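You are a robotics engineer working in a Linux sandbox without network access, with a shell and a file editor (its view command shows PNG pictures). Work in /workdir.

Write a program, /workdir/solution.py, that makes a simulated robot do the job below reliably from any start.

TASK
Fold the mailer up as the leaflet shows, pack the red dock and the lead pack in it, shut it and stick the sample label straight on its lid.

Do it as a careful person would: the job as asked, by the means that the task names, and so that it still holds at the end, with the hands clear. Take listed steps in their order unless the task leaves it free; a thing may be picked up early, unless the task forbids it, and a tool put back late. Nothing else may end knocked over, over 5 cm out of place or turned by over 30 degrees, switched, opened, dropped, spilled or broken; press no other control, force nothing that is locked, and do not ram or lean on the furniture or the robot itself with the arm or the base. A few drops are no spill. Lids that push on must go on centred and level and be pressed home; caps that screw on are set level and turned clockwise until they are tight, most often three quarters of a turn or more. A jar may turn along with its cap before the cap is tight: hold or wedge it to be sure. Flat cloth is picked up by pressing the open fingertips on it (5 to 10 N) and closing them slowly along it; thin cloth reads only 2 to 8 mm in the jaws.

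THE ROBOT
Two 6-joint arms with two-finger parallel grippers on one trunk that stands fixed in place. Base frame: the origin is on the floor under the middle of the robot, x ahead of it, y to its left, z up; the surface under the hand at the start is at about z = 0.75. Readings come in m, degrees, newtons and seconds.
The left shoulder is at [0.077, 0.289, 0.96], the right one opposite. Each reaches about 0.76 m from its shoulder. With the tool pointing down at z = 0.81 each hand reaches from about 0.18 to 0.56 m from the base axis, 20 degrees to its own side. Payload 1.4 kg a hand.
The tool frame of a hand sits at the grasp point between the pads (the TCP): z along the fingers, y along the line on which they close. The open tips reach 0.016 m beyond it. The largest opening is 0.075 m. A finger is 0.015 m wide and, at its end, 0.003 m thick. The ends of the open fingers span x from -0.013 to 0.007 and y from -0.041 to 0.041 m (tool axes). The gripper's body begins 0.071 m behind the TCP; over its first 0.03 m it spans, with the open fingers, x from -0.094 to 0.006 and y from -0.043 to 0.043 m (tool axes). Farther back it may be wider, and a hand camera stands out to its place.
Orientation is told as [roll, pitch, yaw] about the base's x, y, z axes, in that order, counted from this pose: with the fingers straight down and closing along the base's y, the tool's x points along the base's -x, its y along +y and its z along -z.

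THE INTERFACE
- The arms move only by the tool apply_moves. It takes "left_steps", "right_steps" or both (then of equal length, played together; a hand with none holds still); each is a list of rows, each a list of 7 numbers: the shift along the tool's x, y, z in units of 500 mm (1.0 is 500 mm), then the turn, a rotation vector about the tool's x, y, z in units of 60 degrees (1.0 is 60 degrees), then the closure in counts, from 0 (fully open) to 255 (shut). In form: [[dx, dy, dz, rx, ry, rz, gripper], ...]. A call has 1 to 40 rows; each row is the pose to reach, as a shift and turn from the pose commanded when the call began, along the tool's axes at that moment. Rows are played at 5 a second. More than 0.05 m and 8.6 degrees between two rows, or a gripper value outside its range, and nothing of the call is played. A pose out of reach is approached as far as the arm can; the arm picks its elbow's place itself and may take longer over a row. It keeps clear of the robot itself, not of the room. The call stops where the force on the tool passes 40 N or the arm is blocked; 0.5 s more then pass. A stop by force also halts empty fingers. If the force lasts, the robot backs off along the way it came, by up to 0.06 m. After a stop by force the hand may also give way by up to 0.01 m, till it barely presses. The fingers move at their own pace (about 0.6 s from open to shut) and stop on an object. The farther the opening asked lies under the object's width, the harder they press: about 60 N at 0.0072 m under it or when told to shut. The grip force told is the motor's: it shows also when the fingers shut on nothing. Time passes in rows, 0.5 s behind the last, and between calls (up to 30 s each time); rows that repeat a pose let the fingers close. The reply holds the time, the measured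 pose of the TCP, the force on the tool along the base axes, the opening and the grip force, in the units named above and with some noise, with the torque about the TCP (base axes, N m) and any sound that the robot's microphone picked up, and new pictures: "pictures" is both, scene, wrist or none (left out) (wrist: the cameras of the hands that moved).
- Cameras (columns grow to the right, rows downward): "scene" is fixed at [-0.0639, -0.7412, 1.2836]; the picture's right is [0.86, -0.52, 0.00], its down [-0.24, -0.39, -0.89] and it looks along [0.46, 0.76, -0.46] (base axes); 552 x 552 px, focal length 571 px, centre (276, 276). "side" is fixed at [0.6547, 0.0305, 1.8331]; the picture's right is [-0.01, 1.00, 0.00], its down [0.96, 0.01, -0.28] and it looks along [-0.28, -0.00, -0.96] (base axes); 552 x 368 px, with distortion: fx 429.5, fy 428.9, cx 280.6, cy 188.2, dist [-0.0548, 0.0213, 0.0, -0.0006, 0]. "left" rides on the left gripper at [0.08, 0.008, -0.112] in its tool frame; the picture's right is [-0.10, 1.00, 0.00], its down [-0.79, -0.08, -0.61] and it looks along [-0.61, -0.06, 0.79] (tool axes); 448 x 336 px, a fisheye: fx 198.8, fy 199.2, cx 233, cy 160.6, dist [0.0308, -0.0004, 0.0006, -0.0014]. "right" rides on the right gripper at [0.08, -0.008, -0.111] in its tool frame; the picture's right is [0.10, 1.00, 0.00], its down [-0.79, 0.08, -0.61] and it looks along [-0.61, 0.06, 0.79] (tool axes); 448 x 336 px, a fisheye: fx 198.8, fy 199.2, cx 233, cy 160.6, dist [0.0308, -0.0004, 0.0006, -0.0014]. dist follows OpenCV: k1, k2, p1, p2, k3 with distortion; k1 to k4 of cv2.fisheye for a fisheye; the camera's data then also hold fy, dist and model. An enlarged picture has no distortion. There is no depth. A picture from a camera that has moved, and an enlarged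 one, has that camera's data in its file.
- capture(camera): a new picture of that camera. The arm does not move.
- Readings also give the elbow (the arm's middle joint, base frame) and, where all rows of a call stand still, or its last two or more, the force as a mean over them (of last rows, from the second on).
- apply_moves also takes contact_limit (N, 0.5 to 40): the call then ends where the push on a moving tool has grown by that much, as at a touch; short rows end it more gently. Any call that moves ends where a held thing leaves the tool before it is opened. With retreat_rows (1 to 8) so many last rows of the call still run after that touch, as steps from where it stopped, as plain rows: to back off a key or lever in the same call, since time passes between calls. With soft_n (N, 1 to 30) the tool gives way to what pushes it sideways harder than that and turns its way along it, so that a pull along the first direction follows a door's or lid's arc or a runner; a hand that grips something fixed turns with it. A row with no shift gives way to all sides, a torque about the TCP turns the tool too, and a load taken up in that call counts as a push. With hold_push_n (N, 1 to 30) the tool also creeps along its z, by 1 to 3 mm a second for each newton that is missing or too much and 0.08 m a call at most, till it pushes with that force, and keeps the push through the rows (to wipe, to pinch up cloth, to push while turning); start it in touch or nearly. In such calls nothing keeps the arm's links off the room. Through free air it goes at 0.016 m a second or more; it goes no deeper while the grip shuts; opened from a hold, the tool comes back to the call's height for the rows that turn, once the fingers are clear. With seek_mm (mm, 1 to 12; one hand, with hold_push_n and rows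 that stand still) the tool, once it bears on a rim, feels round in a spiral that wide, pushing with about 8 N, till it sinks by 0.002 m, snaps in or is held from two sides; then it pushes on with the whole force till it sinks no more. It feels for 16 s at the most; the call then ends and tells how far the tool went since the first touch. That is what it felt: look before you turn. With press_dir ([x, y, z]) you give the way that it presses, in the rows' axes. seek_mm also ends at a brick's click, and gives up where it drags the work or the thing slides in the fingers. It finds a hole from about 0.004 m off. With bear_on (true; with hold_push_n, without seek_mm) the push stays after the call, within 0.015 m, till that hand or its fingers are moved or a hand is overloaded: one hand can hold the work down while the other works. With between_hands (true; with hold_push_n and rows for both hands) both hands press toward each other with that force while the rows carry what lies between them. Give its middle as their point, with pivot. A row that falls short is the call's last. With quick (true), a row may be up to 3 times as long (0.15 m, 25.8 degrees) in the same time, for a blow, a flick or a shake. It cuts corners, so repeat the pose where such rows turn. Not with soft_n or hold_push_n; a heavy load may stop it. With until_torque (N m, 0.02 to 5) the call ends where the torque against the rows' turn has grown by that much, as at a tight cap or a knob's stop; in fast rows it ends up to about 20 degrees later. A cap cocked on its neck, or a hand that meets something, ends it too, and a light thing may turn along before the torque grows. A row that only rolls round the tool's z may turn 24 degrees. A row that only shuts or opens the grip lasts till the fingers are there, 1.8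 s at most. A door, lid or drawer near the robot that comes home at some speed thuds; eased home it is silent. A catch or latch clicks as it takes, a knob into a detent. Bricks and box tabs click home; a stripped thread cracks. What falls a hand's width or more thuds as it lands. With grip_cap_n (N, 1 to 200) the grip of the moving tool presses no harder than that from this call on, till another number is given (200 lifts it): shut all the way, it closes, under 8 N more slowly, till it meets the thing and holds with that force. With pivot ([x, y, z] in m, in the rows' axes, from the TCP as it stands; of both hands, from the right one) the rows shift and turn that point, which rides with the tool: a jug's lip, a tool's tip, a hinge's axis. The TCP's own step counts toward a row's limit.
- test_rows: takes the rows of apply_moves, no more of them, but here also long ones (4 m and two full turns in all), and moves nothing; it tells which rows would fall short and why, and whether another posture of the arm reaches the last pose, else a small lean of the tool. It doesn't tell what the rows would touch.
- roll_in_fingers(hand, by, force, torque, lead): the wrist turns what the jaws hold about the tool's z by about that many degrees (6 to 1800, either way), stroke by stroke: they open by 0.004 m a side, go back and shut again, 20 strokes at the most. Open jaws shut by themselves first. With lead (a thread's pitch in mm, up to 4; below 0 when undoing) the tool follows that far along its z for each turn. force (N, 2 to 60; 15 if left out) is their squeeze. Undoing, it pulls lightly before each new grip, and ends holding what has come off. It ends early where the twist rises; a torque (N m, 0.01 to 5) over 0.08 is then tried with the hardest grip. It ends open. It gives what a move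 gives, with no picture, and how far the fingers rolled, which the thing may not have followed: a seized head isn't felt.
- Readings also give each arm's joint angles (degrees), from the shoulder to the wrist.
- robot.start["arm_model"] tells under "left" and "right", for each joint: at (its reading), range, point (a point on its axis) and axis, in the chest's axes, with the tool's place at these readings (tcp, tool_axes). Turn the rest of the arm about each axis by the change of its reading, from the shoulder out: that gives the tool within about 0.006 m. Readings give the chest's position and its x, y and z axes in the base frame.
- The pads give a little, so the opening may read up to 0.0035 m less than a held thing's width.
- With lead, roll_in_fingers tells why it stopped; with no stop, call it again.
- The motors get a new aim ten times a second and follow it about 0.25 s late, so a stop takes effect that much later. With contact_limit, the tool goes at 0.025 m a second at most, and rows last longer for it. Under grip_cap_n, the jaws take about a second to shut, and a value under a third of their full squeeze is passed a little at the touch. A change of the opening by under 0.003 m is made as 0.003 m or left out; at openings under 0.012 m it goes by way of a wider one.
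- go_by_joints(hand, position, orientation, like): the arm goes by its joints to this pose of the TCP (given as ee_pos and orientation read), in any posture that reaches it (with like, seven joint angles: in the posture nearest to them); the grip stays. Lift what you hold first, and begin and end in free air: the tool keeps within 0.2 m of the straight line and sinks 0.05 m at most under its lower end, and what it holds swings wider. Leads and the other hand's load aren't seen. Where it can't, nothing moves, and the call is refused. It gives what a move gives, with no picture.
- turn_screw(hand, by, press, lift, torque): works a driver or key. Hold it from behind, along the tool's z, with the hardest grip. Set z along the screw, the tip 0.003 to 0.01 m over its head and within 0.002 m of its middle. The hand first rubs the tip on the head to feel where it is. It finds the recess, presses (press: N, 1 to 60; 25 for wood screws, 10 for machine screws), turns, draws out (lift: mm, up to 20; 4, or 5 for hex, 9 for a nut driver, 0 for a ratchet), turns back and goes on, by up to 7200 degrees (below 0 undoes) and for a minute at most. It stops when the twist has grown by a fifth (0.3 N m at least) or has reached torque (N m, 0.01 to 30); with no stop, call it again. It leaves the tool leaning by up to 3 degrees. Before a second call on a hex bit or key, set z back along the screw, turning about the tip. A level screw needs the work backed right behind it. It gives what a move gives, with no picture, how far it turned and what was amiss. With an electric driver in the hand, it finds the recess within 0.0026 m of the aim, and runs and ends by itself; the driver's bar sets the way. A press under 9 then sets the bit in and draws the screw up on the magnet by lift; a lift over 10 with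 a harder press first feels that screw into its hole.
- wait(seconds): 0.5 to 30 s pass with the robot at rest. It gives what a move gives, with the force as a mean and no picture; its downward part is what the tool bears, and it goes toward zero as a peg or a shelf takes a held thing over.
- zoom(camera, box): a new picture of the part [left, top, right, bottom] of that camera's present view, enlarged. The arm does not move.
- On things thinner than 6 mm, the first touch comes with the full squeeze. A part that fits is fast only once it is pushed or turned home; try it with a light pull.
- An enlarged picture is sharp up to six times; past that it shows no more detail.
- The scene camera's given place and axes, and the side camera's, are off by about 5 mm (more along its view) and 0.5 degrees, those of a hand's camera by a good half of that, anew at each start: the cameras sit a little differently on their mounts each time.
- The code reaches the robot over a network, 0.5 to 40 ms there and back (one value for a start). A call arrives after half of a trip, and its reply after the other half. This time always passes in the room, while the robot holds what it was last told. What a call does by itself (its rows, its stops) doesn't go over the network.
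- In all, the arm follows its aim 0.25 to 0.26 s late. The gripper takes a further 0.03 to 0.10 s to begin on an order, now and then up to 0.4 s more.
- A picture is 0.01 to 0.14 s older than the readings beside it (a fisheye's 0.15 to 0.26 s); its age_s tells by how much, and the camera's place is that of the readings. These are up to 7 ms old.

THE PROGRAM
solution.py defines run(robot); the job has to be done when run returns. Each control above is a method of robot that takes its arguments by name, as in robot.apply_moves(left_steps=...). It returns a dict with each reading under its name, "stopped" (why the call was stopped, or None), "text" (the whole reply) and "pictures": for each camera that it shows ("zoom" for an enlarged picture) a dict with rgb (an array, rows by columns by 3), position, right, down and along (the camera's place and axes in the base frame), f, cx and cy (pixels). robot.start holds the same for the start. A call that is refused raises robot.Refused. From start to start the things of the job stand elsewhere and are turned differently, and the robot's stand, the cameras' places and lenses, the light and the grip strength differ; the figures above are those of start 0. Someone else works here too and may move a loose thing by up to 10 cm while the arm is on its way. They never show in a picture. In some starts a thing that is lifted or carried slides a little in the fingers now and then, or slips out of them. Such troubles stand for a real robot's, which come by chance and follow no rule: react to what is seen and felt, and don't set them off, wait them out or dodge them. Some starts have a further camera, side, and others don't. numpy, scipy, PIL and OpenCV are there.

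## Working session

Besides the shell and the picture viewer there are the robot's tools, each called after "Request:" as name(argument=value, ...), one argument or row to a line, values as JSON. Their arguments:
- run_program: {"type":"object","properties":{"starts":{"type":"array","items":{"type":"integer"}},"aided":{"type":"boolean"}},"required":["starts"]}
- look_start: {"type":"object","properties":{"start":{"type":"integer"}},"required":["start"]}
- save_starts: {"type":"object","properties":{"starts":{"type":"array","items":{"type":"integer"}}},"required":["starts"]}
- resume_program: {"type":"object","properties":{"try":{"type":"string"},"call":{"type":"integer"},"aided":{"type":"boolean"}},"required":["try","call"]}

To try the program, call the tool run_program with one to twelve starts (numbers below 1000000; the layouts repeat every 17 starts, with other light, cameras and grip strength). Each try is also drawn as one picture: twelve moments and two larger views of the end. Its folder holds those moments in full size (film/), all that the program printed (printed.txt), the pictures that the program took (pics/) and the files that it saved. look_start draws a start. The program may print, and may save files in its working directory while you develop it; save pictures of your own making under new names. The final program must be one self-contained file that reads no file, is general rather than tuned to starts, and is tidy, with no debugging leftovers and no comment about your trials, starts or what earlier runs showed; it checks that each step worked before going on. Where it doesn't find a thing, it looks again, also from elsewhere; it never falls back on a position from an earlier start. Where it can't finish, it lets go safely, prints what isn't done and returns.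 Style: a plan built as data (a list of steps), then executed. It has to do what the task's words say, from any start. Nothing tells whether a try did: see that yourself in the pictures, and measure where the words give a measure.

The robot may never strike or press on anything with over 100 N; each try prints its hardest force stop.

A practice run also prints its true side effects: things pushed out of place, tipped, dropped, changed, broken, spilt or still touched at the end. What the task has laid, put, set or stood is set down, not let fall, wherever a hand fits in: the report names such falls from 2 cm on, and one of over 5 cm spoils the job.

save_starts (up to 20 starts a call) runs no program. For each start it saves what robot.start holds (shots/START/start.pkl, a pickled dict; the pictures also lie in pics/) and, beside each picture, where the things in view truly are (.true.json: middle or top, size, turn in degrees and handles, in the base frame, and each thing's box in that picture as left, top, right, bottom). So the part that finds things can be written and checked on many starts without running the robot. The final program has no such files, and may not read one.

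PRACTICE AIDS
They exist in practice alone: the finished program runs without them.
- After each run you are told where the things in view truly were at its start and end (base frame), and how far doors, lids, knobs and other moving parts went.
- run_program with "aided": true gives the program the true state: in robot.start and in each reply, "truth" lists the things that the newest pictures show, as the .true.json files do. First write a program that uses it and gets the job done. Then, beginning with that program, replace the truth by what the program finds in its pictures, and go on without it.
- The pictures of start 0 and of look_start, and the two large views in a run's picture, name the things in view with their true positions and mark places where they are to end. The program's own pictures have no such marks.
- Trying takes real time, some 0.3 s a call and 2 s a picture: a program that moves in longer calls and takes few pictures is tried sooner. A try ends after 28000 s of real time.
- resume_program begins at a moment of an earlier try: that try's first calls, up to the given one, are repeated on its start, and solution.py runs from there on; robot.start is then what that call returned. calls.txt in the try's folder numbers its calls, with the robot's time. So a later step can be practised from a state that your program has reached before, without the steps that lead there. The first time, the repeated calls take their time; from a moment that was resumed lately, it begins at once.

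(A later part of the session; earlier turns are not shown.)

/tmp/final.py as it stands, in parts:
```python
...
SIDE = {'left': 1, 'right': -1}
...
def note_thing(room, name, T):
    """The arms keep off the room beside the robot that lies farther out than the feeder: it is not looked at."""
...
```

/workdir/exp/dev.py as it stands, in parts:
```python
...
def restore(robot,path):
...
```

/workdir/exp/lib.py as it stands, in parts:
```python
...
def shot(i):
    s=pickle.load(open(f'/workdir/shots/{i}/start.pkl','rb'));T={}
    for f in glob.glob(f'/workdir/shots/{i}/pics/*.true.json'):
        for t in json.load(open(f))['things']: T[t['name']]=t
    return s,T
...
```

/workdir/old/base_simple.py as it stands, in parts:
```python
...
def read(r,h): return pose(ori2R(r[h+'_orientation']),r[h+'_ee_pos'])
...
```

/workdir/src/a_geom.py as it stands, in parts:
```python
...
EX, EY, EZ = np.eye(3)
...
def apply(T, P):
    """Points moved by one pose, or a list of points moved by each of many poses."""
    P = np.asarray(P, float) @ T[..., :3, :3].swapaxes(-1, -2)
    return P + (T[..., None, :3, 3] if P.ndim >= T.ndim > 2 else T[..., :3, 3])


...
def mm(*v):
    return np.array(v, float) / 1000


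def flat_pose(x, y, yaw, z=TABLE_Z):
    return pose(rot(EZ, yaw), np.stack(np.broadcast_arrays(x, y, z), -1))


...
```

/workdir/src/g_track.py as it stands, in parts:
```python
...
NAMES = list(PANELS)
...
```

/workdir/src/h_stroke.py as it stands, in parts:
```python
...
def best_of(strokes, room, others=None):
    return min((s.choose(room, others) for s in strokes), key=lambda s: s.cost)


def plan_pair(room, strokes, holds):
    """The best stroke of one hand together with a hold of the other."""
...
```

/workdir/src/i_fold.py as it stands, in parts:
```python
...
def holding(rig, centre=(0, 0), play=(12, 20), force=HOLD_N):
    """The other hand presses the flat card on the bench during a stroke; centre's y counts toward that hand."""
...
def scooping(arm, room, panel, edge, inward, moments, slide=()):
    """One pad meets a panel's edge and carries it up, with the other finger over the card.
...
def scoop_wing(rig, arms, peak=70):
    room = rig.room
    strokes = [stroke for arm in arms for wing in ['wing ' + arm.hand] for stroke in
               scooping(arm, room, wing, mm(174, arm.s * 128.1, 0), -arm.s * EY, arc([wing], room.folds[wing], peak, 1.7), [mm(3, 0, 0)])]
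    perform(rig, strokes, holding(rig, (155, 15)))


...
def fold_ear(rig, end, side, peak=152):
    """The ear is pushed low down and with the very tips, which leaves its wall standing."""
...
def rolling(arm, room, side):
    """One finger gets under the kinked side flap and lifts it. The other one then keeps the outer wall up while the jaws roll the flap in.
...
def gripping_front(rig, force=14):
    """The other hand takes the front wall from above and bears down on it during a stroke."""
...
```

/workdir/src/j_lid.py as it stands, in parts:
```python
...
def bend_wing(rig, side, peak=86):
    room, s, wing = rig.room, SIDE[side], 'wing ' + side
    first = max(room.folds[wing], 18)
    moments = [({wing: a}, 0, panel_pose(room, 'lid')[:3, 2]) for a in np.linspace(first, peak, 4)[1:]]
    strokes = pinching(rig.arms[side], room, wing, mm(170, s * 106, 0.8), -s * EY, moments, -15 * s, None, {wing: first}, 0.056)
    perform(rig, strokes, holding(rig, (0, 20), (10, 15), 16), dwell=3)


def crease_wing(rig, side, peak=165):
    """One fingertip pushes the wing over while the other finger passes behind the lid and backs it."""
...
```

```bash
cd /workdir && cat src/g_acalib.py; cat runs/108_start67/log.txt | cut -c1-190; sed -n '/^def home_pose/,/^def readings/p' src/g_track.py; sed -n '/^def watch_pose/,/^def readings/p' src/g_track.py
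```

```text
# ---------------------------------------------------------------- calibration on the flat blank
TIP_BOX = (170, 105, 296, 199)
TIP_CORNERS = np.array([mm(5.5, -38.8, -0.3), mm(5.5, 38.8, -0.3)])


def fingertips(arm, view):
    """The directions in which the camera sees both open fingertips, dark against card or bench: a list that is empty if it does not."""
    light, camera = view.smooth.max(-1), inv(arm.told) @ view.told
    h, w = light.shape
    dark = (light < 0.5 * np.percentile(light[:h // 3], 60)) & ~is_bench(view.smooth)
    labels = cv2.connectedComponents(cv2.morphologyEx(dark.astype(np.uint8), cv2.MORPH_OPEN, np.ones((3, 3))))[1]
    fingers, tips = np.isin(labels, np.setdiff1d(labels[-5], [0])), []
    for half in (np.arange(w) < w / 2, np.arange(w) >= w / 2):
        v, u = np.nonzero(fingers & half)
        if len(v) < 500:
            return []
        tips.append([u[v < v.min() + 4].mean(), v.min() - 0.5])
    around, rays = view.colours(np.array(tips)[:, None] + [[0, -6], [-7, -4], [7, -4]]), view.rays(tips)
    off = rays - unit(apply(inv(camera), TIP_CORNERS))
    likely = (is_card(around) | is_bench(around)).all() and norm(off).max() < 0.1 and norm(off[0] - off[1]) < 0.05
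    return [(arm, camera, rays)] * bool(likely)


def fit_arms(rig, sightings, tips, M):
    """Fits joint offsets, camera mounts and the blank's pose to what the hands saw of the blank."""
    spread = np.r_[np.radians([1.5, 2, 2, 4, 4, 2]), np.radians([0.5] * 3), [0.005] * 3]

    def unpack(x):
        for k, arm in enumerate(rig.arms.values()):
            y = x[3 + 12 * k:15 + 12 * k] * spread
            arm.offset, arm.mount = y[:6], pose(rv(y[6:9]), y[9:])
        return M @ flat_pose(0.03 * x[0], 0.03 * x[1], 3 * x[2], 0)

    def misfit(x):
        blank, r = unpack(x), [x]
        for arm, q, lean, camera, on_blank, weight in sightings:
            seen, model = blank @ on_blank @ inv(camera) @ inv(arm.mount), arm.true_pose(q, lean)
            r += [weight * (seen - model)[:3, 3] / 0.0013, weight * log_rot(seen[:3, :3].T @ model[:3, :3]) / np.radians(0.25)]
        for arm, camera, rays in tips:
            r.append((unit(apply(inv(arm.mount @ camera), TIP_CORNERS)) - rays).ravel() / 0.001)
        return np.concatenate(r)
    fit = least_squares(misfit, np.zeros(27), loss='soft_l1', f_scale=2, max_nfev=15)
    return unpack(fit.x), misfit(fit.x)


def sighting(arm, view, M, weight=1.0):
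    T = camera_from_blank(view, M)
    if T is None:
        return []
    camera = inv(arm.told) @ view.told
    return [(arm, arm.q.copy(), arm.lean.copy(), camera, inv(M) @ T, weight)]


def home_pose(arm):
    return pose(tool_axes(0, 0, 15 * arm.s), [0.29, 0.28 * arm.s, 0.95])


CALIBRATION_POSES = [(40, 0, 100, 0, 0, 0), (20, 0, 55, 0, 0, 40), (-70, 0, 60, 10, -25, 70), (80, -30, 60, 0, -25, 20),
                     (20, 130, 70, -35, -10, -20), (0, 80, 60, 20, -10, -40)]


def fixed_views(rig):
    """Pictures from the fixed cameras, with the hands out of their way."""
    for arm in rig.arms.values():
        rig.travel(arm, home_pose(arm))
    rig.flush()
    return {camera: View(rig.call('capture', camera=camera)['pictures'][camera]) for camera in rig.robot.start['pictures'] if camera not in SIDE}


def card_moved(before, after):
    was, now = before.smooth, after.smooth
    return (is_card(was) & is_bench(now)).sum() > 120 and (is_bench(was) & is_card(now)).sum() > 120


def calibrate(rig):
    """The hands look at the flat blank from several sides, which tells where it lies and how far the arms' readings are off."""
    before = fixed_views(rig)
    M = find_flat(before.values(), blank_mask(0.005, 0.32), 0, is_card, is_bench)[0]
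    sightings, tips = [], []
    for arm in rig.arms.values():
        s = arm.s
        for k, (x, y, z, roll, pitch, yaw) in enumerate(CALIBRATION_POSES):
            T = rig.free_pose(arm, M @ pose(tool_axes(-s * roll, pitch, -s * yaw), mm(x, s * y, z)))
            if T is None:
                continue
            rig.travel(arm, T)
            rig.calm(arm)
            sightings += sighting(arm, rig.hand_view(arm), M)
            if k and not any(seen[0] is arm for seen in tips):
                tips += fingertips(arm, rig.hand_view(arm, TIP_BOX))
            if k == 0:
                M, _ = fit_arms(rig, sightings, tips, M)
        rig.travel(arm, home_pose(arm))
    rig.fixed = fixed_views(rig)
    if len(sightings) < 4 or any(card_moved(before[camera], view) for camera, view in rig.fixed.items()):
        raise Trouble('the blank was not seen lying still')
    M, r = fit_arms(rig, sightings, tips, M)
    log('cal', len(sightings), len(tips), np.sqrt((r[27:] ** 2).mean()), [(is_card(before[c].smooth) & is_bench(v.smooth)).sum() for c, v in rig.fixed.items()])  # DEV
    if r[27:].std() > 2:
        raise Trouble('the pictures of the blank do not agree')
    rig.room.M, rig.room.folds = M, dict.fromkeys(NAMES[1:], 0.0)
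    for view in rig.fixed.values():
        T = camera_from_blank(view, M, (14, 9, 6, 4, 3))
        log('fixed', T is not None)  # DEV
        view.T = view.T if T is None else T


## find the blank
   ! 17 right hand out of reach, approached as far as the arm can: row 21 (row 21: the arm would meet the robot's body; short by 0.016 m and 3.0 degrees)
TROUBLE a move fell short: out of reach
## find the blank
TROUBLE no way for the right hand to [0.22 0.33 0.8 ]
## find the blank
   ! 52 right hand out of reach, approached as far as the arm can: row 19 (row 19: the arm would meet the robot's body; short by 0.01 m and 2.0 degrees)
TROUBLE a move fell short: out of reach
GIVEN UP no try to find the blank worked

    clues = watch(rig, swing)
  File "solution.py", line 1185, in watch
    if not arm.load and (T := watch_pose(rig, arm, swing)) is not None:
  File "solution.py", line 1159, in watch_pose
    return rig.free_pose(arm, pose(rot(EZ, yaw_of(M) / 2 + swing), M[:3, 3]) @ pose(pointing([0.15, -0.45 * arm.s, -1], -EX), mm(-15, 160 * arm.s, 135)))
  File "solution.py", line 100, in yaw_of
    return np.degrees(np.arctan2(T[..., 1, 0], T[..., 0, 0]))
TypeError: 'NoneType' object is not subscriptable

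def watch_pose(rig, arm, swing=0.0):
    M = rig.room.M
    return rig.free_pose(arm, pose(rot(EZ, yaw_of(M) / 2 + swing), M[:3, 3]) @ pose(pointing([0.15, -0.45 * arm.s, -1], -EX), mm(-15, 160 * arm.s, 135)))


def box_round(view, point, radius):
    half = view.f[0] * radius / norm(point - view.T[:3, 3]) * view.size / view.size[1]
    corner = np.clip(view.project(point) - half, 0, np.maximum(view.size - 2 * half, 0))
    return [int(v) for v in (*corner, *np.minimum(corner + 2 * half, view.size))]


def fixed_view(rig, camera, point, radius):
    """An enlarged picture of what lies round a point, placed by the camera's corrected pose."""
    whole = rig.fixed[camera]
    view = View(rig.call('zoom', camera=camera, box=box_round(whole, point, radius))['pictures']['zoom'])
    view.T = whole.T @ inv(whole.told) @ view.told
    return view


def clues_of(rig, view, **options):
    balls = np.concatenate([arm_balls(arm.hand, ik(arm.hand, arm.pose), arm.width) for arm in rig.arms.values()])
    return Clues(view, balls, rig.room.things.values(), **options)


def watch(rig, swing=0.0):
    """Pictures of the mailer from both hands, drawn back, and from the scene camera."""
    for arm in sorted(rig.arms.values(), key=lambda arm: len(arm.queue)):
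        with contextlib.suppress(Trouble):
            if not arm.load and (T := watch_pose(rig, arm, swing)) is not None:
                rig.travel(arm, T, OPEN)
            rig.calm(arm)
    with contextlib.suppress(Trouble):
        rig.flush()
    views = [rig.hand_view(arm) for arm in rig.arms.values()]
    return [clues_of(rig, view) for view in views] + [clues_of(rig, fixed_view(rig, 'scene', apply(rig.room.M, mm(50, 0, 40)), 0.24), slack=(0.002, 0.15))]


def readings(room, clues):
```

```bash
cd /workdir && sed -n '/^def joint_margin/,$p' src/b_kin.py
```

```text
def joint_margin(q):
    """Degrees left to the nearest joint stop."""
    return np.degrees(np.minimum(q - JOINT_RANGE[:, 0], JOINT_RANGE[:, 1] - q).min(-1))


def joint_lines(hand, q):
    T, (points, axes, tool) = link_moves(hand, q), CHAIN[hand]
    return turned(T[..., :3, :3], points) + T[..., :3, 3], turned(T[..., :3, :3], axes), T[..., 5, :, :] @ tool


def gravity_load(hand, q):
    P, A, T = joint_lines(hand, q)
    masses = [(P[..., 1:3, :].mean(-2), 1.2, 2), (P[..., 2:4, :].mean(-2), 1.0, 3),
              (P[..., 4, :] + 0.04 * SIDE[hand] * A[..., 4, :], 0.4, 4), (apply(T, mm(-45, 0, -126)), 0.9, 6)]
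    return sum(9.81 * mass * np.cross(centre[..., None, :] - P, A)[..., 2] * (np.arange(6) < n) for centre, mass, n in masses)


def wrench(push):
    """A force, with no torque unless it comes with one."""
    return np.concatenate([push, np.zeros(np.shape(push))], -1)[..., :6]


def give(hand, q, push):
    """How far each joint's command must lead for the fingertips to push with that force (and torque)."""
    P, A, T = joint_lines(hand, q)
    return turned(np.concatenate([np.cross(A, T[..., None, :3, 3] - P), A], -1), wrench(push)) / STIFFNESS


def beads(a, b, radius, n):
    """A row of balls from a to b: x, y, z and radius, given in mm."""
    return np.linspace([*a, np.ravel(radius)[0]], [*b, np.ravel(radius)[-1]], n) / 1000


# The arm as balls: one finger and the hand in the hand's axes, the links as in the stretched left arm.
FINGER = np.concatenate([beads((3, 1.3, -3), (2, 3, -28), (2.5, 4.5), 4), beads((-3, 1.3, -3), (-13, 3, -28), (2.5, 4.5), 4),
                         beads((-1, 5, -42), (-5, 10, -66), (7, 12), 3), beads((-23, 5, -42), (-62, 10, -68), (7, 12), 4),
                         beads((-82, 11, -83), (-8, 11, -83), 14, 4)])
HAND = np.concatenate([beads((-45, 0, -150), (-45, 0, -125), 34, 2), beads((84, 0, -135), (84, 0, -135), 21, 1),
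                       beads((5, 0, -150), (52, 0, -141), 11, 3), beads((-85, 0, -115), (-85, 0, -115), 24, 1)]
                      + [beads((-76, y, -102), (-12, y, -102), 19, 3) for y in (-29, 0, 29)])
LINKS = {4: beads((20, 305, 1543), (20, 270, 1543), 38, 2), 3: beads((-20, 300, 1500), (-45, 300, 1543), 40, 2),
         2: beads((20, 300, 1469), (20, 300, 1224), 42, 7), 1: beads((80, 300, 1224), (80, 300, 1030), 48, 4)}
RADII = np.concatenate([FINGER, FINGER, HAND, *LINKS.values()])[:, 3]
FROM_TIP = np.r_[-FINGER[:, 2], -FINGER[:, 2], -HAND[:, 2], np.full(sum(map(len, LINKS.values())), 0.2)]


def arm_balls(hand, q, opening):
    """Centres of the arm's balls."""
    T = link_moves(hand, q)
    finger = FINGER[:, :3] + np.asarray(opening, float)[..., None, None] * EY / 2
    tool = T[..., 5, :, :] @ CHAIN[hand][2]
    return np.concatenate([apply(tool, finger), apply(tool, finger * [1, -1, 1]), apply(tool, HAND[:, :3])]
                          + [apply(T[..., j, :, :], balls[:, :3] * [1, SIDE[hand], 1]) for j, balls in LINKS.items()], -2)
```

```bash
cd /workdir && cat exp/lib.py | head -20; cat > exp/t_feas.py <<'E'
import sys,time
exec(open('/workdir/exp/lib.py').read())
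class R: start=shot(3)[0];Refused=Exception
def rig16():
    rig,_=restore(R,'081_start50@59');room=rig.room
    for a in rig.arms.values(): a.offset=a.offset*0.3
    note_thing(room,'tray',flat_pose(.6255,.2175,137));note_thing(room,'dock',flat_pose(.66,.186,140));note_thing(room,'pack',flat_pose(.591,.249,134));note_thing(room,'label',flat_pose(.047,.607,58))
    room.righted=Counter()
    return rig
def place(u,v,yaw): 
    p=apply(flat_pose(.2,.23,-34),[u,v,0]);return flat_pose(p[0],p[1],yaw)
OUT=[]
def perform(rig,strokes,holds,*a,**k):
    s,h=plan_pair(rig.room,strokes,holds);OUT.append((s.tight,h.tight,s.arm.hand[0]))
def perform_alone(rig,strokes,**k):
    s=best_of(strokes,rig.room);OUT.append((s.tight,0,s.arm.hand[0]))
log=lambda *a:0
F0=dict.fromkeys(NAMES[1:],0.0)
F1={**F0,'front':84};F2={**F1,'wing left':40};F2r={**F1,'wing right':40};F3={**F2,'back':78,'lid':-51}
F4={**F3,**{e+' ear '+s:90 for e in('front','back') for s in SIDE},'front':86,'back':80}
F5={**F4,'inner right':20,'top right':4};F6={**F4,'outer right':90,'top right':90,'inner right':90,'back':89}
F7={**F6,'inner left':20,'top left':4};F8={**F6,'outer left':90,'top left':90,'inner left':90,'front':90};F9={**F8,'tuck':66,'lid':-58}
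F10={**F9,'wing right':45};F11={**F9,'wing left':96,'wing right':96};F12={**F11,'lid':9}
def kink(rig,side,hand):
    room,s,creases=rig.room,SIDE[side],['top '+side,'inner '+side]
    moments = [(dict(zip(creases, folds)), 0, push, lift) for folds, push, lift in [((6, 6), 5.6, 0.6), ((13, 13), 5.6, 1.1), ((15, 24), 6.2, 1.4), ((14, 40), 5.5, 1.2)]]
    perform(rig,[st for x in (-24, 24) for st in scooping(rig.arms[hand], room, creases[1], mm(x, s * 211.6, 0), -s * EY, moments, [mm(3, 0, 0)])],holding(rig, (0, 15), (5, 20)))
STEPS=[('front',F0,raise_front),('over',{**F0,'front':45},overfold_front),('wingL',F1,lambda r:scoop_wing(r,[r.left])),('backL',F2,raise_back),
 ('earBL',F3,lambda r:fold_ear(r,'back','left')),('earBR',F3,lambda r:fold_ear(r,'back','right')),('earFL',F3,lambda r:fold_ear(r,'front','left')),('earFR',F3,lambda r:fold_ear(r,'front','right')),
 ('kinkR',F4,lambda r:kink(r,'right','right')),('rollR',F5,lambda r:perform(r,[rolling(r.right,r.room,'right')],holding(r,(-5,38),(12,10),16))),
 ('kinkL',F6,lambda r:kink(r,'left','left')),('rollL',F7,lambda r:perform(r,[rolling(r.left,r.room,'left')],gripping_front(r))),
 ('tuck',F8,bend_tuck),('crL',F9,lambda r:crease_wing(r,'left')),('bendR',F9,lambda r:bend_wing(r,'right')),('crR',F10,lambda r:crease_wing(r,'right')),('stand',F11,stand_lid)]
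if __name__=='__main__':
    rig=rig16()
    print(' '*13,*['%6s'%s[0] for s in STEPS],flush=True)
    for yaw in map(int,sys.argv[1:]):
      for u in (.06,.13,.2):
        for v in (.08,.13):
            row=[]
            for n,F,f in STEPS:
                rig.room.M,rig.room.folds=place(u,v,yaw),dict(F);f(rig);a,b,h=OUT[-1]
                row.append('%s%2d/%-2d'%(h,min(99,10*a),min(99,10*b)))
            print('%3d %.2f %.2f'%(yaw,u,v),*row,flush=True)
E
(python3 exp/t_feas.py -10 30 > /tmp/f1.txt 2>&1 &) ; timeout 560 python3 exp/t_feas.py 10 50 > /tmp/f2.txt 2>&1; cat /tmp/f1.txt /tmp/f2.txt | sort -n -s -k1,1
```

```text
import glob,pickle,json,os,time,sys
for _f in sorted(glob.glob('/workdir/src/[a-x]_*.py')): exec(compile(open(_f).read(),_f,'exec'))
exec(open('/workdir/exp/dev.py').read())
def shot(i):
    s=pickle.load(open(f'/workdir/shots/{i}/start.pkl','rb'));T={}
    for f in glob.glob(f'/workdir/shots/{i}/pics/*.true.json'):
        for t in json.load(open(f))['things']: T[t['name']]=t
    return s,T
def load_dump(f):
    d=pickle.load(open(f,'rb'));views=[]
    for v in d['views']:
        V=View.__new__(View);V.__dict__=dict(v);V.smooth=cv2.GaussianBlur(V.rgb.astype(np.float32),(0,0),0.6);views.append(V)
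    room=Room();room.__dict__.update(d['room']);return d,views,room
def overlay(V,M,folds,col=(0,255,0),k=2,im=None):
    im=cv2.resize(V.rgb,None,fx=k,fy=k,interpolation=cv2.INTER_CUBIC) if im is None else im
    for n,T in panel_poses(M,folds).items():
        o=PANELS[n][3];P=resample(np.r_[o,o[:1]],[6]*len(o));uv=(V.project(apply(T,P))+.5)*k-.5
        cv2.polylines(im,[np.int32(np.clip(uv,-3000,3000)*8)],True,col,1,cv2.LINE_AA,3)
    return im
def tile(ims,cols,name='a',h=None):
-10 0.06 0.08 l15/0  l22/0  l 1/0  l11/1  l 3/2  r 2/0  l 1/0  r22/0  r 0/0  r41/3  l 0/0  l47/9  r 0/0  l30/0  r 7/0  r 0/0  r 2/5 
-10 0.06 0.13 l 2/3  l13/11 l 0/0  l22/2  l 0/0  r 0/0  l 1/0  r 8/0  r 0/0  r31/1  l 0/1  l30/1  r 0/0  l47/3  r23/0  r 0/0  r 2/1 
-10 0.13 0.08 l 0/0  r 0/0  l22/1  l 4/1  l 0/0  r 0/0  l 2/0  r 7/0  r 0/0  r15/2  l 0/0  l19/1  r 0/0  l30/0  r 0/0  r 0/0  r 2/0 
-10 0.13 0.13 l 0/0  r 0/0  l 2/0  l19/1  l 1/0  r 0/0  l 0/0  r 3/0  r 0/0  r24/2  l 0/1  l 4/1  r 0/0  l52/2  r22/3  r 0/0  r 2/0 
-10 0.20 0.08 l 0/0  r 0/0  l43/1  l44/0  l 0/0  r 0/0  l 0/0  r 3/0  r 0/0  r 4/3  l 0/0  l 1/1  r 0/0  l31/0  r 1/0  r 0/0  r 1/0 
-10 0.20 0.13 l 0/0  r 0/0  l44/0  l29/2  l 0/0  r 0/0  l 0/0  r 1/0  r 0/0  r20/4  l 0/2  l 1/1  r 0/0  l52/2  r25/0  r 0/0  r 2/0 
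               front   over  wingL  backL  earBL  earBR  earFL  earFR  kinkR  rollR  kinkL  rollL   tuck    crL  bendR    crR  stand
               front   over  wingL  backL  earBL  earBR  earFL  earFR  kinkR  rollR  kinkL  rollL   tuck    crL  bendR    crR  stand
 10 0.06 0.08 r21/0  r16/0  l 0/0  l10/0  l 5/2  r 0/1  l 7/0  r 9/1  r 0/0  r30/6  l 0/0  l62/2  r 0/0  l14/0  r 1/1  r 2/1  l 9/0 
 10 0.06 0.13 l 8/0  r 1/0  l 0/0  l 0/3  l 6/2  r 0/0  l 2/0  r 4/0  r 0/0  r21/2  l 0/4  l46/1  r22/0  l22/4  r30/0  r 0/0  r 2/3 
 10 0.13 0.08 l 2/2  r 0/0  l 0/0  l 2/0  l 0/0  r 0/0  l 6/0  r 1/0  r 0/0  r 4/2  l 0/0  l33/1  r 4/0  l12/0  r 0/0  r 0/0  r 1/0 
 10 0.13 0.13 l 0/0  r 0/0  l 0/6  l 0/2  l 1/1  r 2/2  l 1/0  r 0/0  r 0/0  r 8/1  l 0/2  l18/1  r31/0  l17/2  r27/0  r 0/0  r 1/0 
 10 0.20 0.08 r 0/0  r 0/0  l23/1  l 0/1  l 2/0  r 0/0  l 0/0  r 0/0  r 0/0  r 3/2  l 0/0  l 3/2  r25/0  l 1/0  r 0/0  r 0/0  l 1/0 
 10 0.20 0.13 l 0/0  r 2/3  l 0/21 l 1/3  l 0/0  r 0/0  l 1/0  r 0/0  r 0/0  r 8/1  l 0/2  l 0/1  r43/0  l16/2  r28/0  r 2/0  l 4/0 
 30 0.06 0.08 r13/1  r 0/0  l 0/1  l44/2  l 4/0  r 0/0  l27/0  r 3/1  r 0/0  r 9/4  l 6/0  l67/1  l29/0  l 6/0  r10/1  r 0/0  l 7/0 
 30 0.06 0.13 r 2/1  r 3/3  l 0/9  l23/5  l 0/0  r 8/9  l12/1  r 0/0  r 0/0  r22/4  l 1/4  l52/1  l39/0  l 9/4  r35/0  r29/0  l 6/0 
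 30 0.13 0.08 r 0/0  r 0/0  l 0/2  l32/2  l 1/1  r 2/1  l10/0  r 0/0  r 0/0  r 4/4  l 0/0  l35/2  l27/0  l 0/0  r 6/0  r18/0  l 2/0 
 30 0.13 0.13 r 7/1  r 0/0  l 0/4  l15/6  l 2/2  r13/12 l 5/0  r 0/0  r 0/0  r21/0  l 0/4  l23/1  l38/0  l 0/3  r34/0  r36/0  l 2/0 
 30 0.20 0.08 r 1/0  r 0/0  l 0/1  l 7/2  l 1/2  r 1/0  l 4/0  r 0/0  r 0/0  r 2/2  l 0/0  l 5/1  l21/0  l 0/0  r29/0  r32/0  l 1/0 
 30 0.20 0.13 r 2/0  r 0/0  l 0/22 l 1/8  l 0/0  r22/5  l 1/0  r 2/0  r 1/0  r23/1  l 0/3  l 0/0  l35/0  l 0/4  r45/0  r47/0  l 2/0 
 50 0.06 0.08 r 0/0  r 0/0  l 0/0  l67/4  l15/1  r19/12 l36/17 r 1/0  r 1/0  r 5/4  l29/0  l68/3  l17/0  l14/0  r59/3  r55/3  l 7/0 
 50 0.06 0.13 r 7/0  r 0/0  l 0/21 l53/15 l 6/5  r38/0  l21/11 r 6/0  r 5/0  r34/2  l12/5  l45/27 l22/0  l 6/5  r61/3  r58/5  l 6/0 
 50 0.13 0.08 r 0/0  r 0/0  l 0/0  l66/4  l 6/0  r36/0  l12/8  r 2/0  r 1/0  r19/3  l 6/0  l39/8  l17/0  l14/0  r62/2  r60/0  l 4/0 
 50 0.13 0.13 l 6/6  r 0/0  l 0/21 l42/16 l 0/2  r48/2  l10/4  r10/0  r20/0  r38/2  l 2/4  l30/32 l16/0  l 4/4  r71/1  r72/4  l 2/0 
 50 0.20 0.08 r 0/0  r 0/0  l 0/0  l32/4  l 2/0  r46/13 l 7/0  r10/0  r 3/0  r29/1  l 0/0  l21/21 l 4/0  l 7/0  r85/1  r85/6  l 2/0 
 50 0.20 0.13 l 1/5  r 0/0  l 0/21 l13/15 l 0/4  r65/2  l 3/3  r11/0  r28/0  r47/2  l 0/4  l27/36 l 5/0  l 0/4  r99/1  r99/2  l 2/0 
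```

```bash
cd /workdir && sed -n '/^def search/,/^def [a-r]/p' src/a_geom.py; sed -n '/^def readings/,$p' src/g_track.py; grep -n "def placed_edges" -A8 src/g_track.py; sed -n 1,45p src/d_blank.py
```

```text
def search(cost, size, first=None, count=160, rounds=7, spread=1.0):
    """Lowest cost found by sampling ever closer round the best samples, and where it lies."""
    best = np.zeros(size) if first is None else first
    X = best + spread * RANDOM.standard_normal((3 * count, size))
    for k in range(rounds):
        X[0] = best
        costs = cost(X)
        order = np.argsort(costs)
        best, lowest, parents = X[order[0]], costs[order[0]], X[order[:max(2, 14 - 2 * k)]]
        X = parents[RANDOM.integers(len(parents), size=count)]
        X = X + spread * 0.45 * 0.72 ** k * RANDOM.standard_normal(X.shape) * (RANDOM.random(X.shape) < 0.6)
    return lowest, best


RANDOM = np.random.default_rng(0)

def readings(room, clues):
    """What the pictures may show of the mailer, with ever less trust in what was expected."""
    locked = [name for name in NAMES if name.split()[-1] in room.clicked and 'wing' not in name or room.clicked and name in ('front', 'back')]
    loose = [name for name in NAMES[1:] if name not in locked]
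    worked = [name for name in loose if name in room.worked or 'ear' in name and PANELS[name][0] in room.worked and abs(room.folds[name]) < 45]
    bent = [name for name in loose if name in worked or abs(room.folds[name]) > 2]
    for spread, free, unsure in ((1.5, bent, worked), (4, loose, bent), (7, loose, loose)):
        yield track(copy.deepcopy(clues), room.M, {**room.folds, **dict.fromkeys(locked, 90.0)}, free, unsure, spread)


def tipped_reading(room, clues):
    """What the pictures show if the box has tipped backward, till its open lid rests on the bench."""
    x, _, z = (placed_edges(all_poses(np.eye(4), room.folds), CARRIED[NAMES.index('lid')][EDGE_PANEL])[0] - PANELS['back'][1]).T
    tipped = copy.copy(room)
    tipped.folds = {**room.folds, 'floor': turn_about(PANELS['back'][1], EY, np.degrees(np.arctan2(z, x).min()))}
    return max(readings(tipped, clues), key=lambda result: result[2])


def rolled_in(folds):
    """The sides that stand upright by themselves, as only a rolled wall does."""
    return [side for side in SIDE if folds['outer ' + side] > 84]


def hidden_folds(folds):
    """What is rolled into a side or shut in by the lid is folded square."""
    names = ['%s %s' % (name, side) for side in rolled_in(folds) for name in ('front ear', 'back ear', 'top', 'inner')]
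    return dict.fromkeys(names + ['tuck', 'wing left', 'wing right'] * bool(folds['lid'] > 80), 90.0)


def look(rig):
    """Sees where the mailer lies and how it is folded; in doubt, with a wider search and from elsewhere."""
    room, results = rig.room, []
    for swing in (0, 20, -20, 0):
        clues = watch(rig, swing)
        dump(rig, 'look', clues)  # DEV
        for result in readings(room, clues):
            results.append(result)
            M, folds, sure = max(results, key=lambda result: result[2])
            if sure > max(0.5 - 0.025 * len(results), 0.33):
                room.M, room.worked = M, {}
                room.folds.update(folds, **hidden_folds(folds))
                report(rig, sure, len(results))  # DEV
                return
        if room.folds['back'] > 45 and (tipped := tipped_reading(room, clues))[2] > max(sure + 0.1, 0.35):
            room.M, room.folds, results = *tipped[:2], []
            log('TIPPED', round(tipped[2], 2))  # DEV
            with contextlib.suppress(Trouble):
                tip_back(rig)
    raise Trouble('the mailer cannot be made out')


def hand_error(rig, arm, least=0.2):
    """The move from where a hand is thought to be to where its camera sees it against the mailer."""
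    room, clue = rig.room, clues_of(rig, rig.hand_view(arm), slack=(0.004, 0.8))
    dump(rig, 'near', [clue], tip=arm.pose)  # DEV
    thought = clue.view.T.copy()
    sure = fit_edges([clue], room.M, room.folds, [], reaches=(12, 8, 5, 3, 2), anchor=1e-5)[2]
    error = clue.view.T @ inv(thought)
    log('   near', round(sure, 2), ((error @ arm.pose - arm.pose)[:3, 3] @ room.M[:3, :3] * 1e3).round(1), np.degrees(log_rot(error[:3, :3])).round(1))  # DEV
    if sure < least:
        raise Trouble('the mailer is not as it was')
    return error


110:def placed_edges(poses, chosen):
111-    """Points, directions and normals of the chosen edge samples."""
112-    T = poses[..., EDGE_PANEL[chosen], :, :]
113-    P, along, out = (turned(T[..., :3, :3], EDGES[chosen, k]) for k in range(3))
114-    return P + T[..., :3, 3], along, out
115-
116-
117-def slide_to_fit(clues, M, folds, spread):
118-    """The mailer's rough place: where the pictures show card on it and bench round it."""
# ---------------------------------------------------------------- the mailer's die-cut (mm)
# Mailer frame: origin under the middle of the floor, x toward the lid, y to the left.
CARD = 0.0016
FLOOR_X, FLOOR_Y, EAR_Y, WING_Y = 51.0, 80.9, 78.4, 72.7
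LID_X, TUCK_X, TOP_Y, INNER_Y = 114.6, 214.6, 145.0, 149.6


def both_halves(half):
    return half + [(x, -y) for x, y in half[::-1]]


def die_cut():
    """name: (parent, point on the crease, axis of the fold, outline)."""
    notch = [(-114.6 + 11 * np.cos(a), 11 * np.sin(a)) for a in np.radians([15, 50, 90])]
    ear = [(53, EAR_Y), (53, 121), (57.5, 125.1), (97, 125), (111.5, 100.3), (113, EAR_Y)]
    wing = [(117.3, WING_Y), (118.5, 82), (121.7, 90.4), (127, 99.3), (136.3, 109.5), (147, 119),
            (159.3, 128.1), (189.7, 128.1), (209.7, WING_Y)]
    cut = {
        'floor': (None, (0, 0), EY, both_halves([(-FLOOR_X, FLOOR_Y), (FLOOR_X, FLOOR_Y)])),
        'front': ('floor', (-FLOOR_X, 0), EY, both_halves(notch + [(-LID_X, EAR_Y), (-FLOOR_X, EAR_Y)])),
        'back': ('floor', (FLOOR_X, 0), -EY, both_halves([(FLOOR_X, EAR_Y), (LID_X, EAR_Y)])),
        'lid': ('back', (LID_X, 0), -EY, both_halves([(LID_X, WING_Y), (TUCK_X, WING_Y)])),
        'tuck': ('lid', (TUCK_X, 0), -EY, both_halves([(TUCK_X, 68.4), (251, 68.4), (259.3, 66.7), (267, 61.2), (271.3, 54), (273, 46)])),
    }
    for name, s in SIDE.items():
        def side(parent, y, outline):
            return parent, (0, s * y), s * EX, [(a, s * b) for a, b in outline]
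        cut['front ear ' + name] = side('front', EAR_Y, [(-x, y) for x, y in ear])
        cut['back ear ' + name] = side('back', EAR_Y, ear)
        cut['wing ' + name] = side('lid', WING_Y, wing)
        cut['outer ' + name] = side('floor', FLOOR_Y, [(-52, FLOOR_Y), (-52, TOP_Y), (52, TOP_Y), (52, FLOOR_Y)])
        cut['top ' + name] = side('outer ' + name, TOP_Y, [(-48.5, TOP_Y), (-48.3, INNER_Y), (48.3, INNER_Y), (48.5, TOP_Y)])
        cut['inner ' + name] = side('top ' + name, INNER_Y, [(-48.3, INNER_Y), (-45.3, 211.6), (-10.8, 211.6), (-7.5, 213.4),
                                                             (7.5, 213.4), (10.8, 211.6), (45.3, 211.6), (48.3, INNER_Y)])
    return {name: (parent, np.r_[mm(*at), CARD / 2], axis, np.c_[np.array(outline) / 1000, np.full(len(outline), CARD / 2)])
            for name, (parent, at, axis, outline) in cut.items()}


PANELS = die_cut()


def panel_poses(M, folds):
    """Where each panel is, as a move of its place in the flat blank."""
    poses = {}
    for name, (parent, at, axis, _) in PANELS.items():
```

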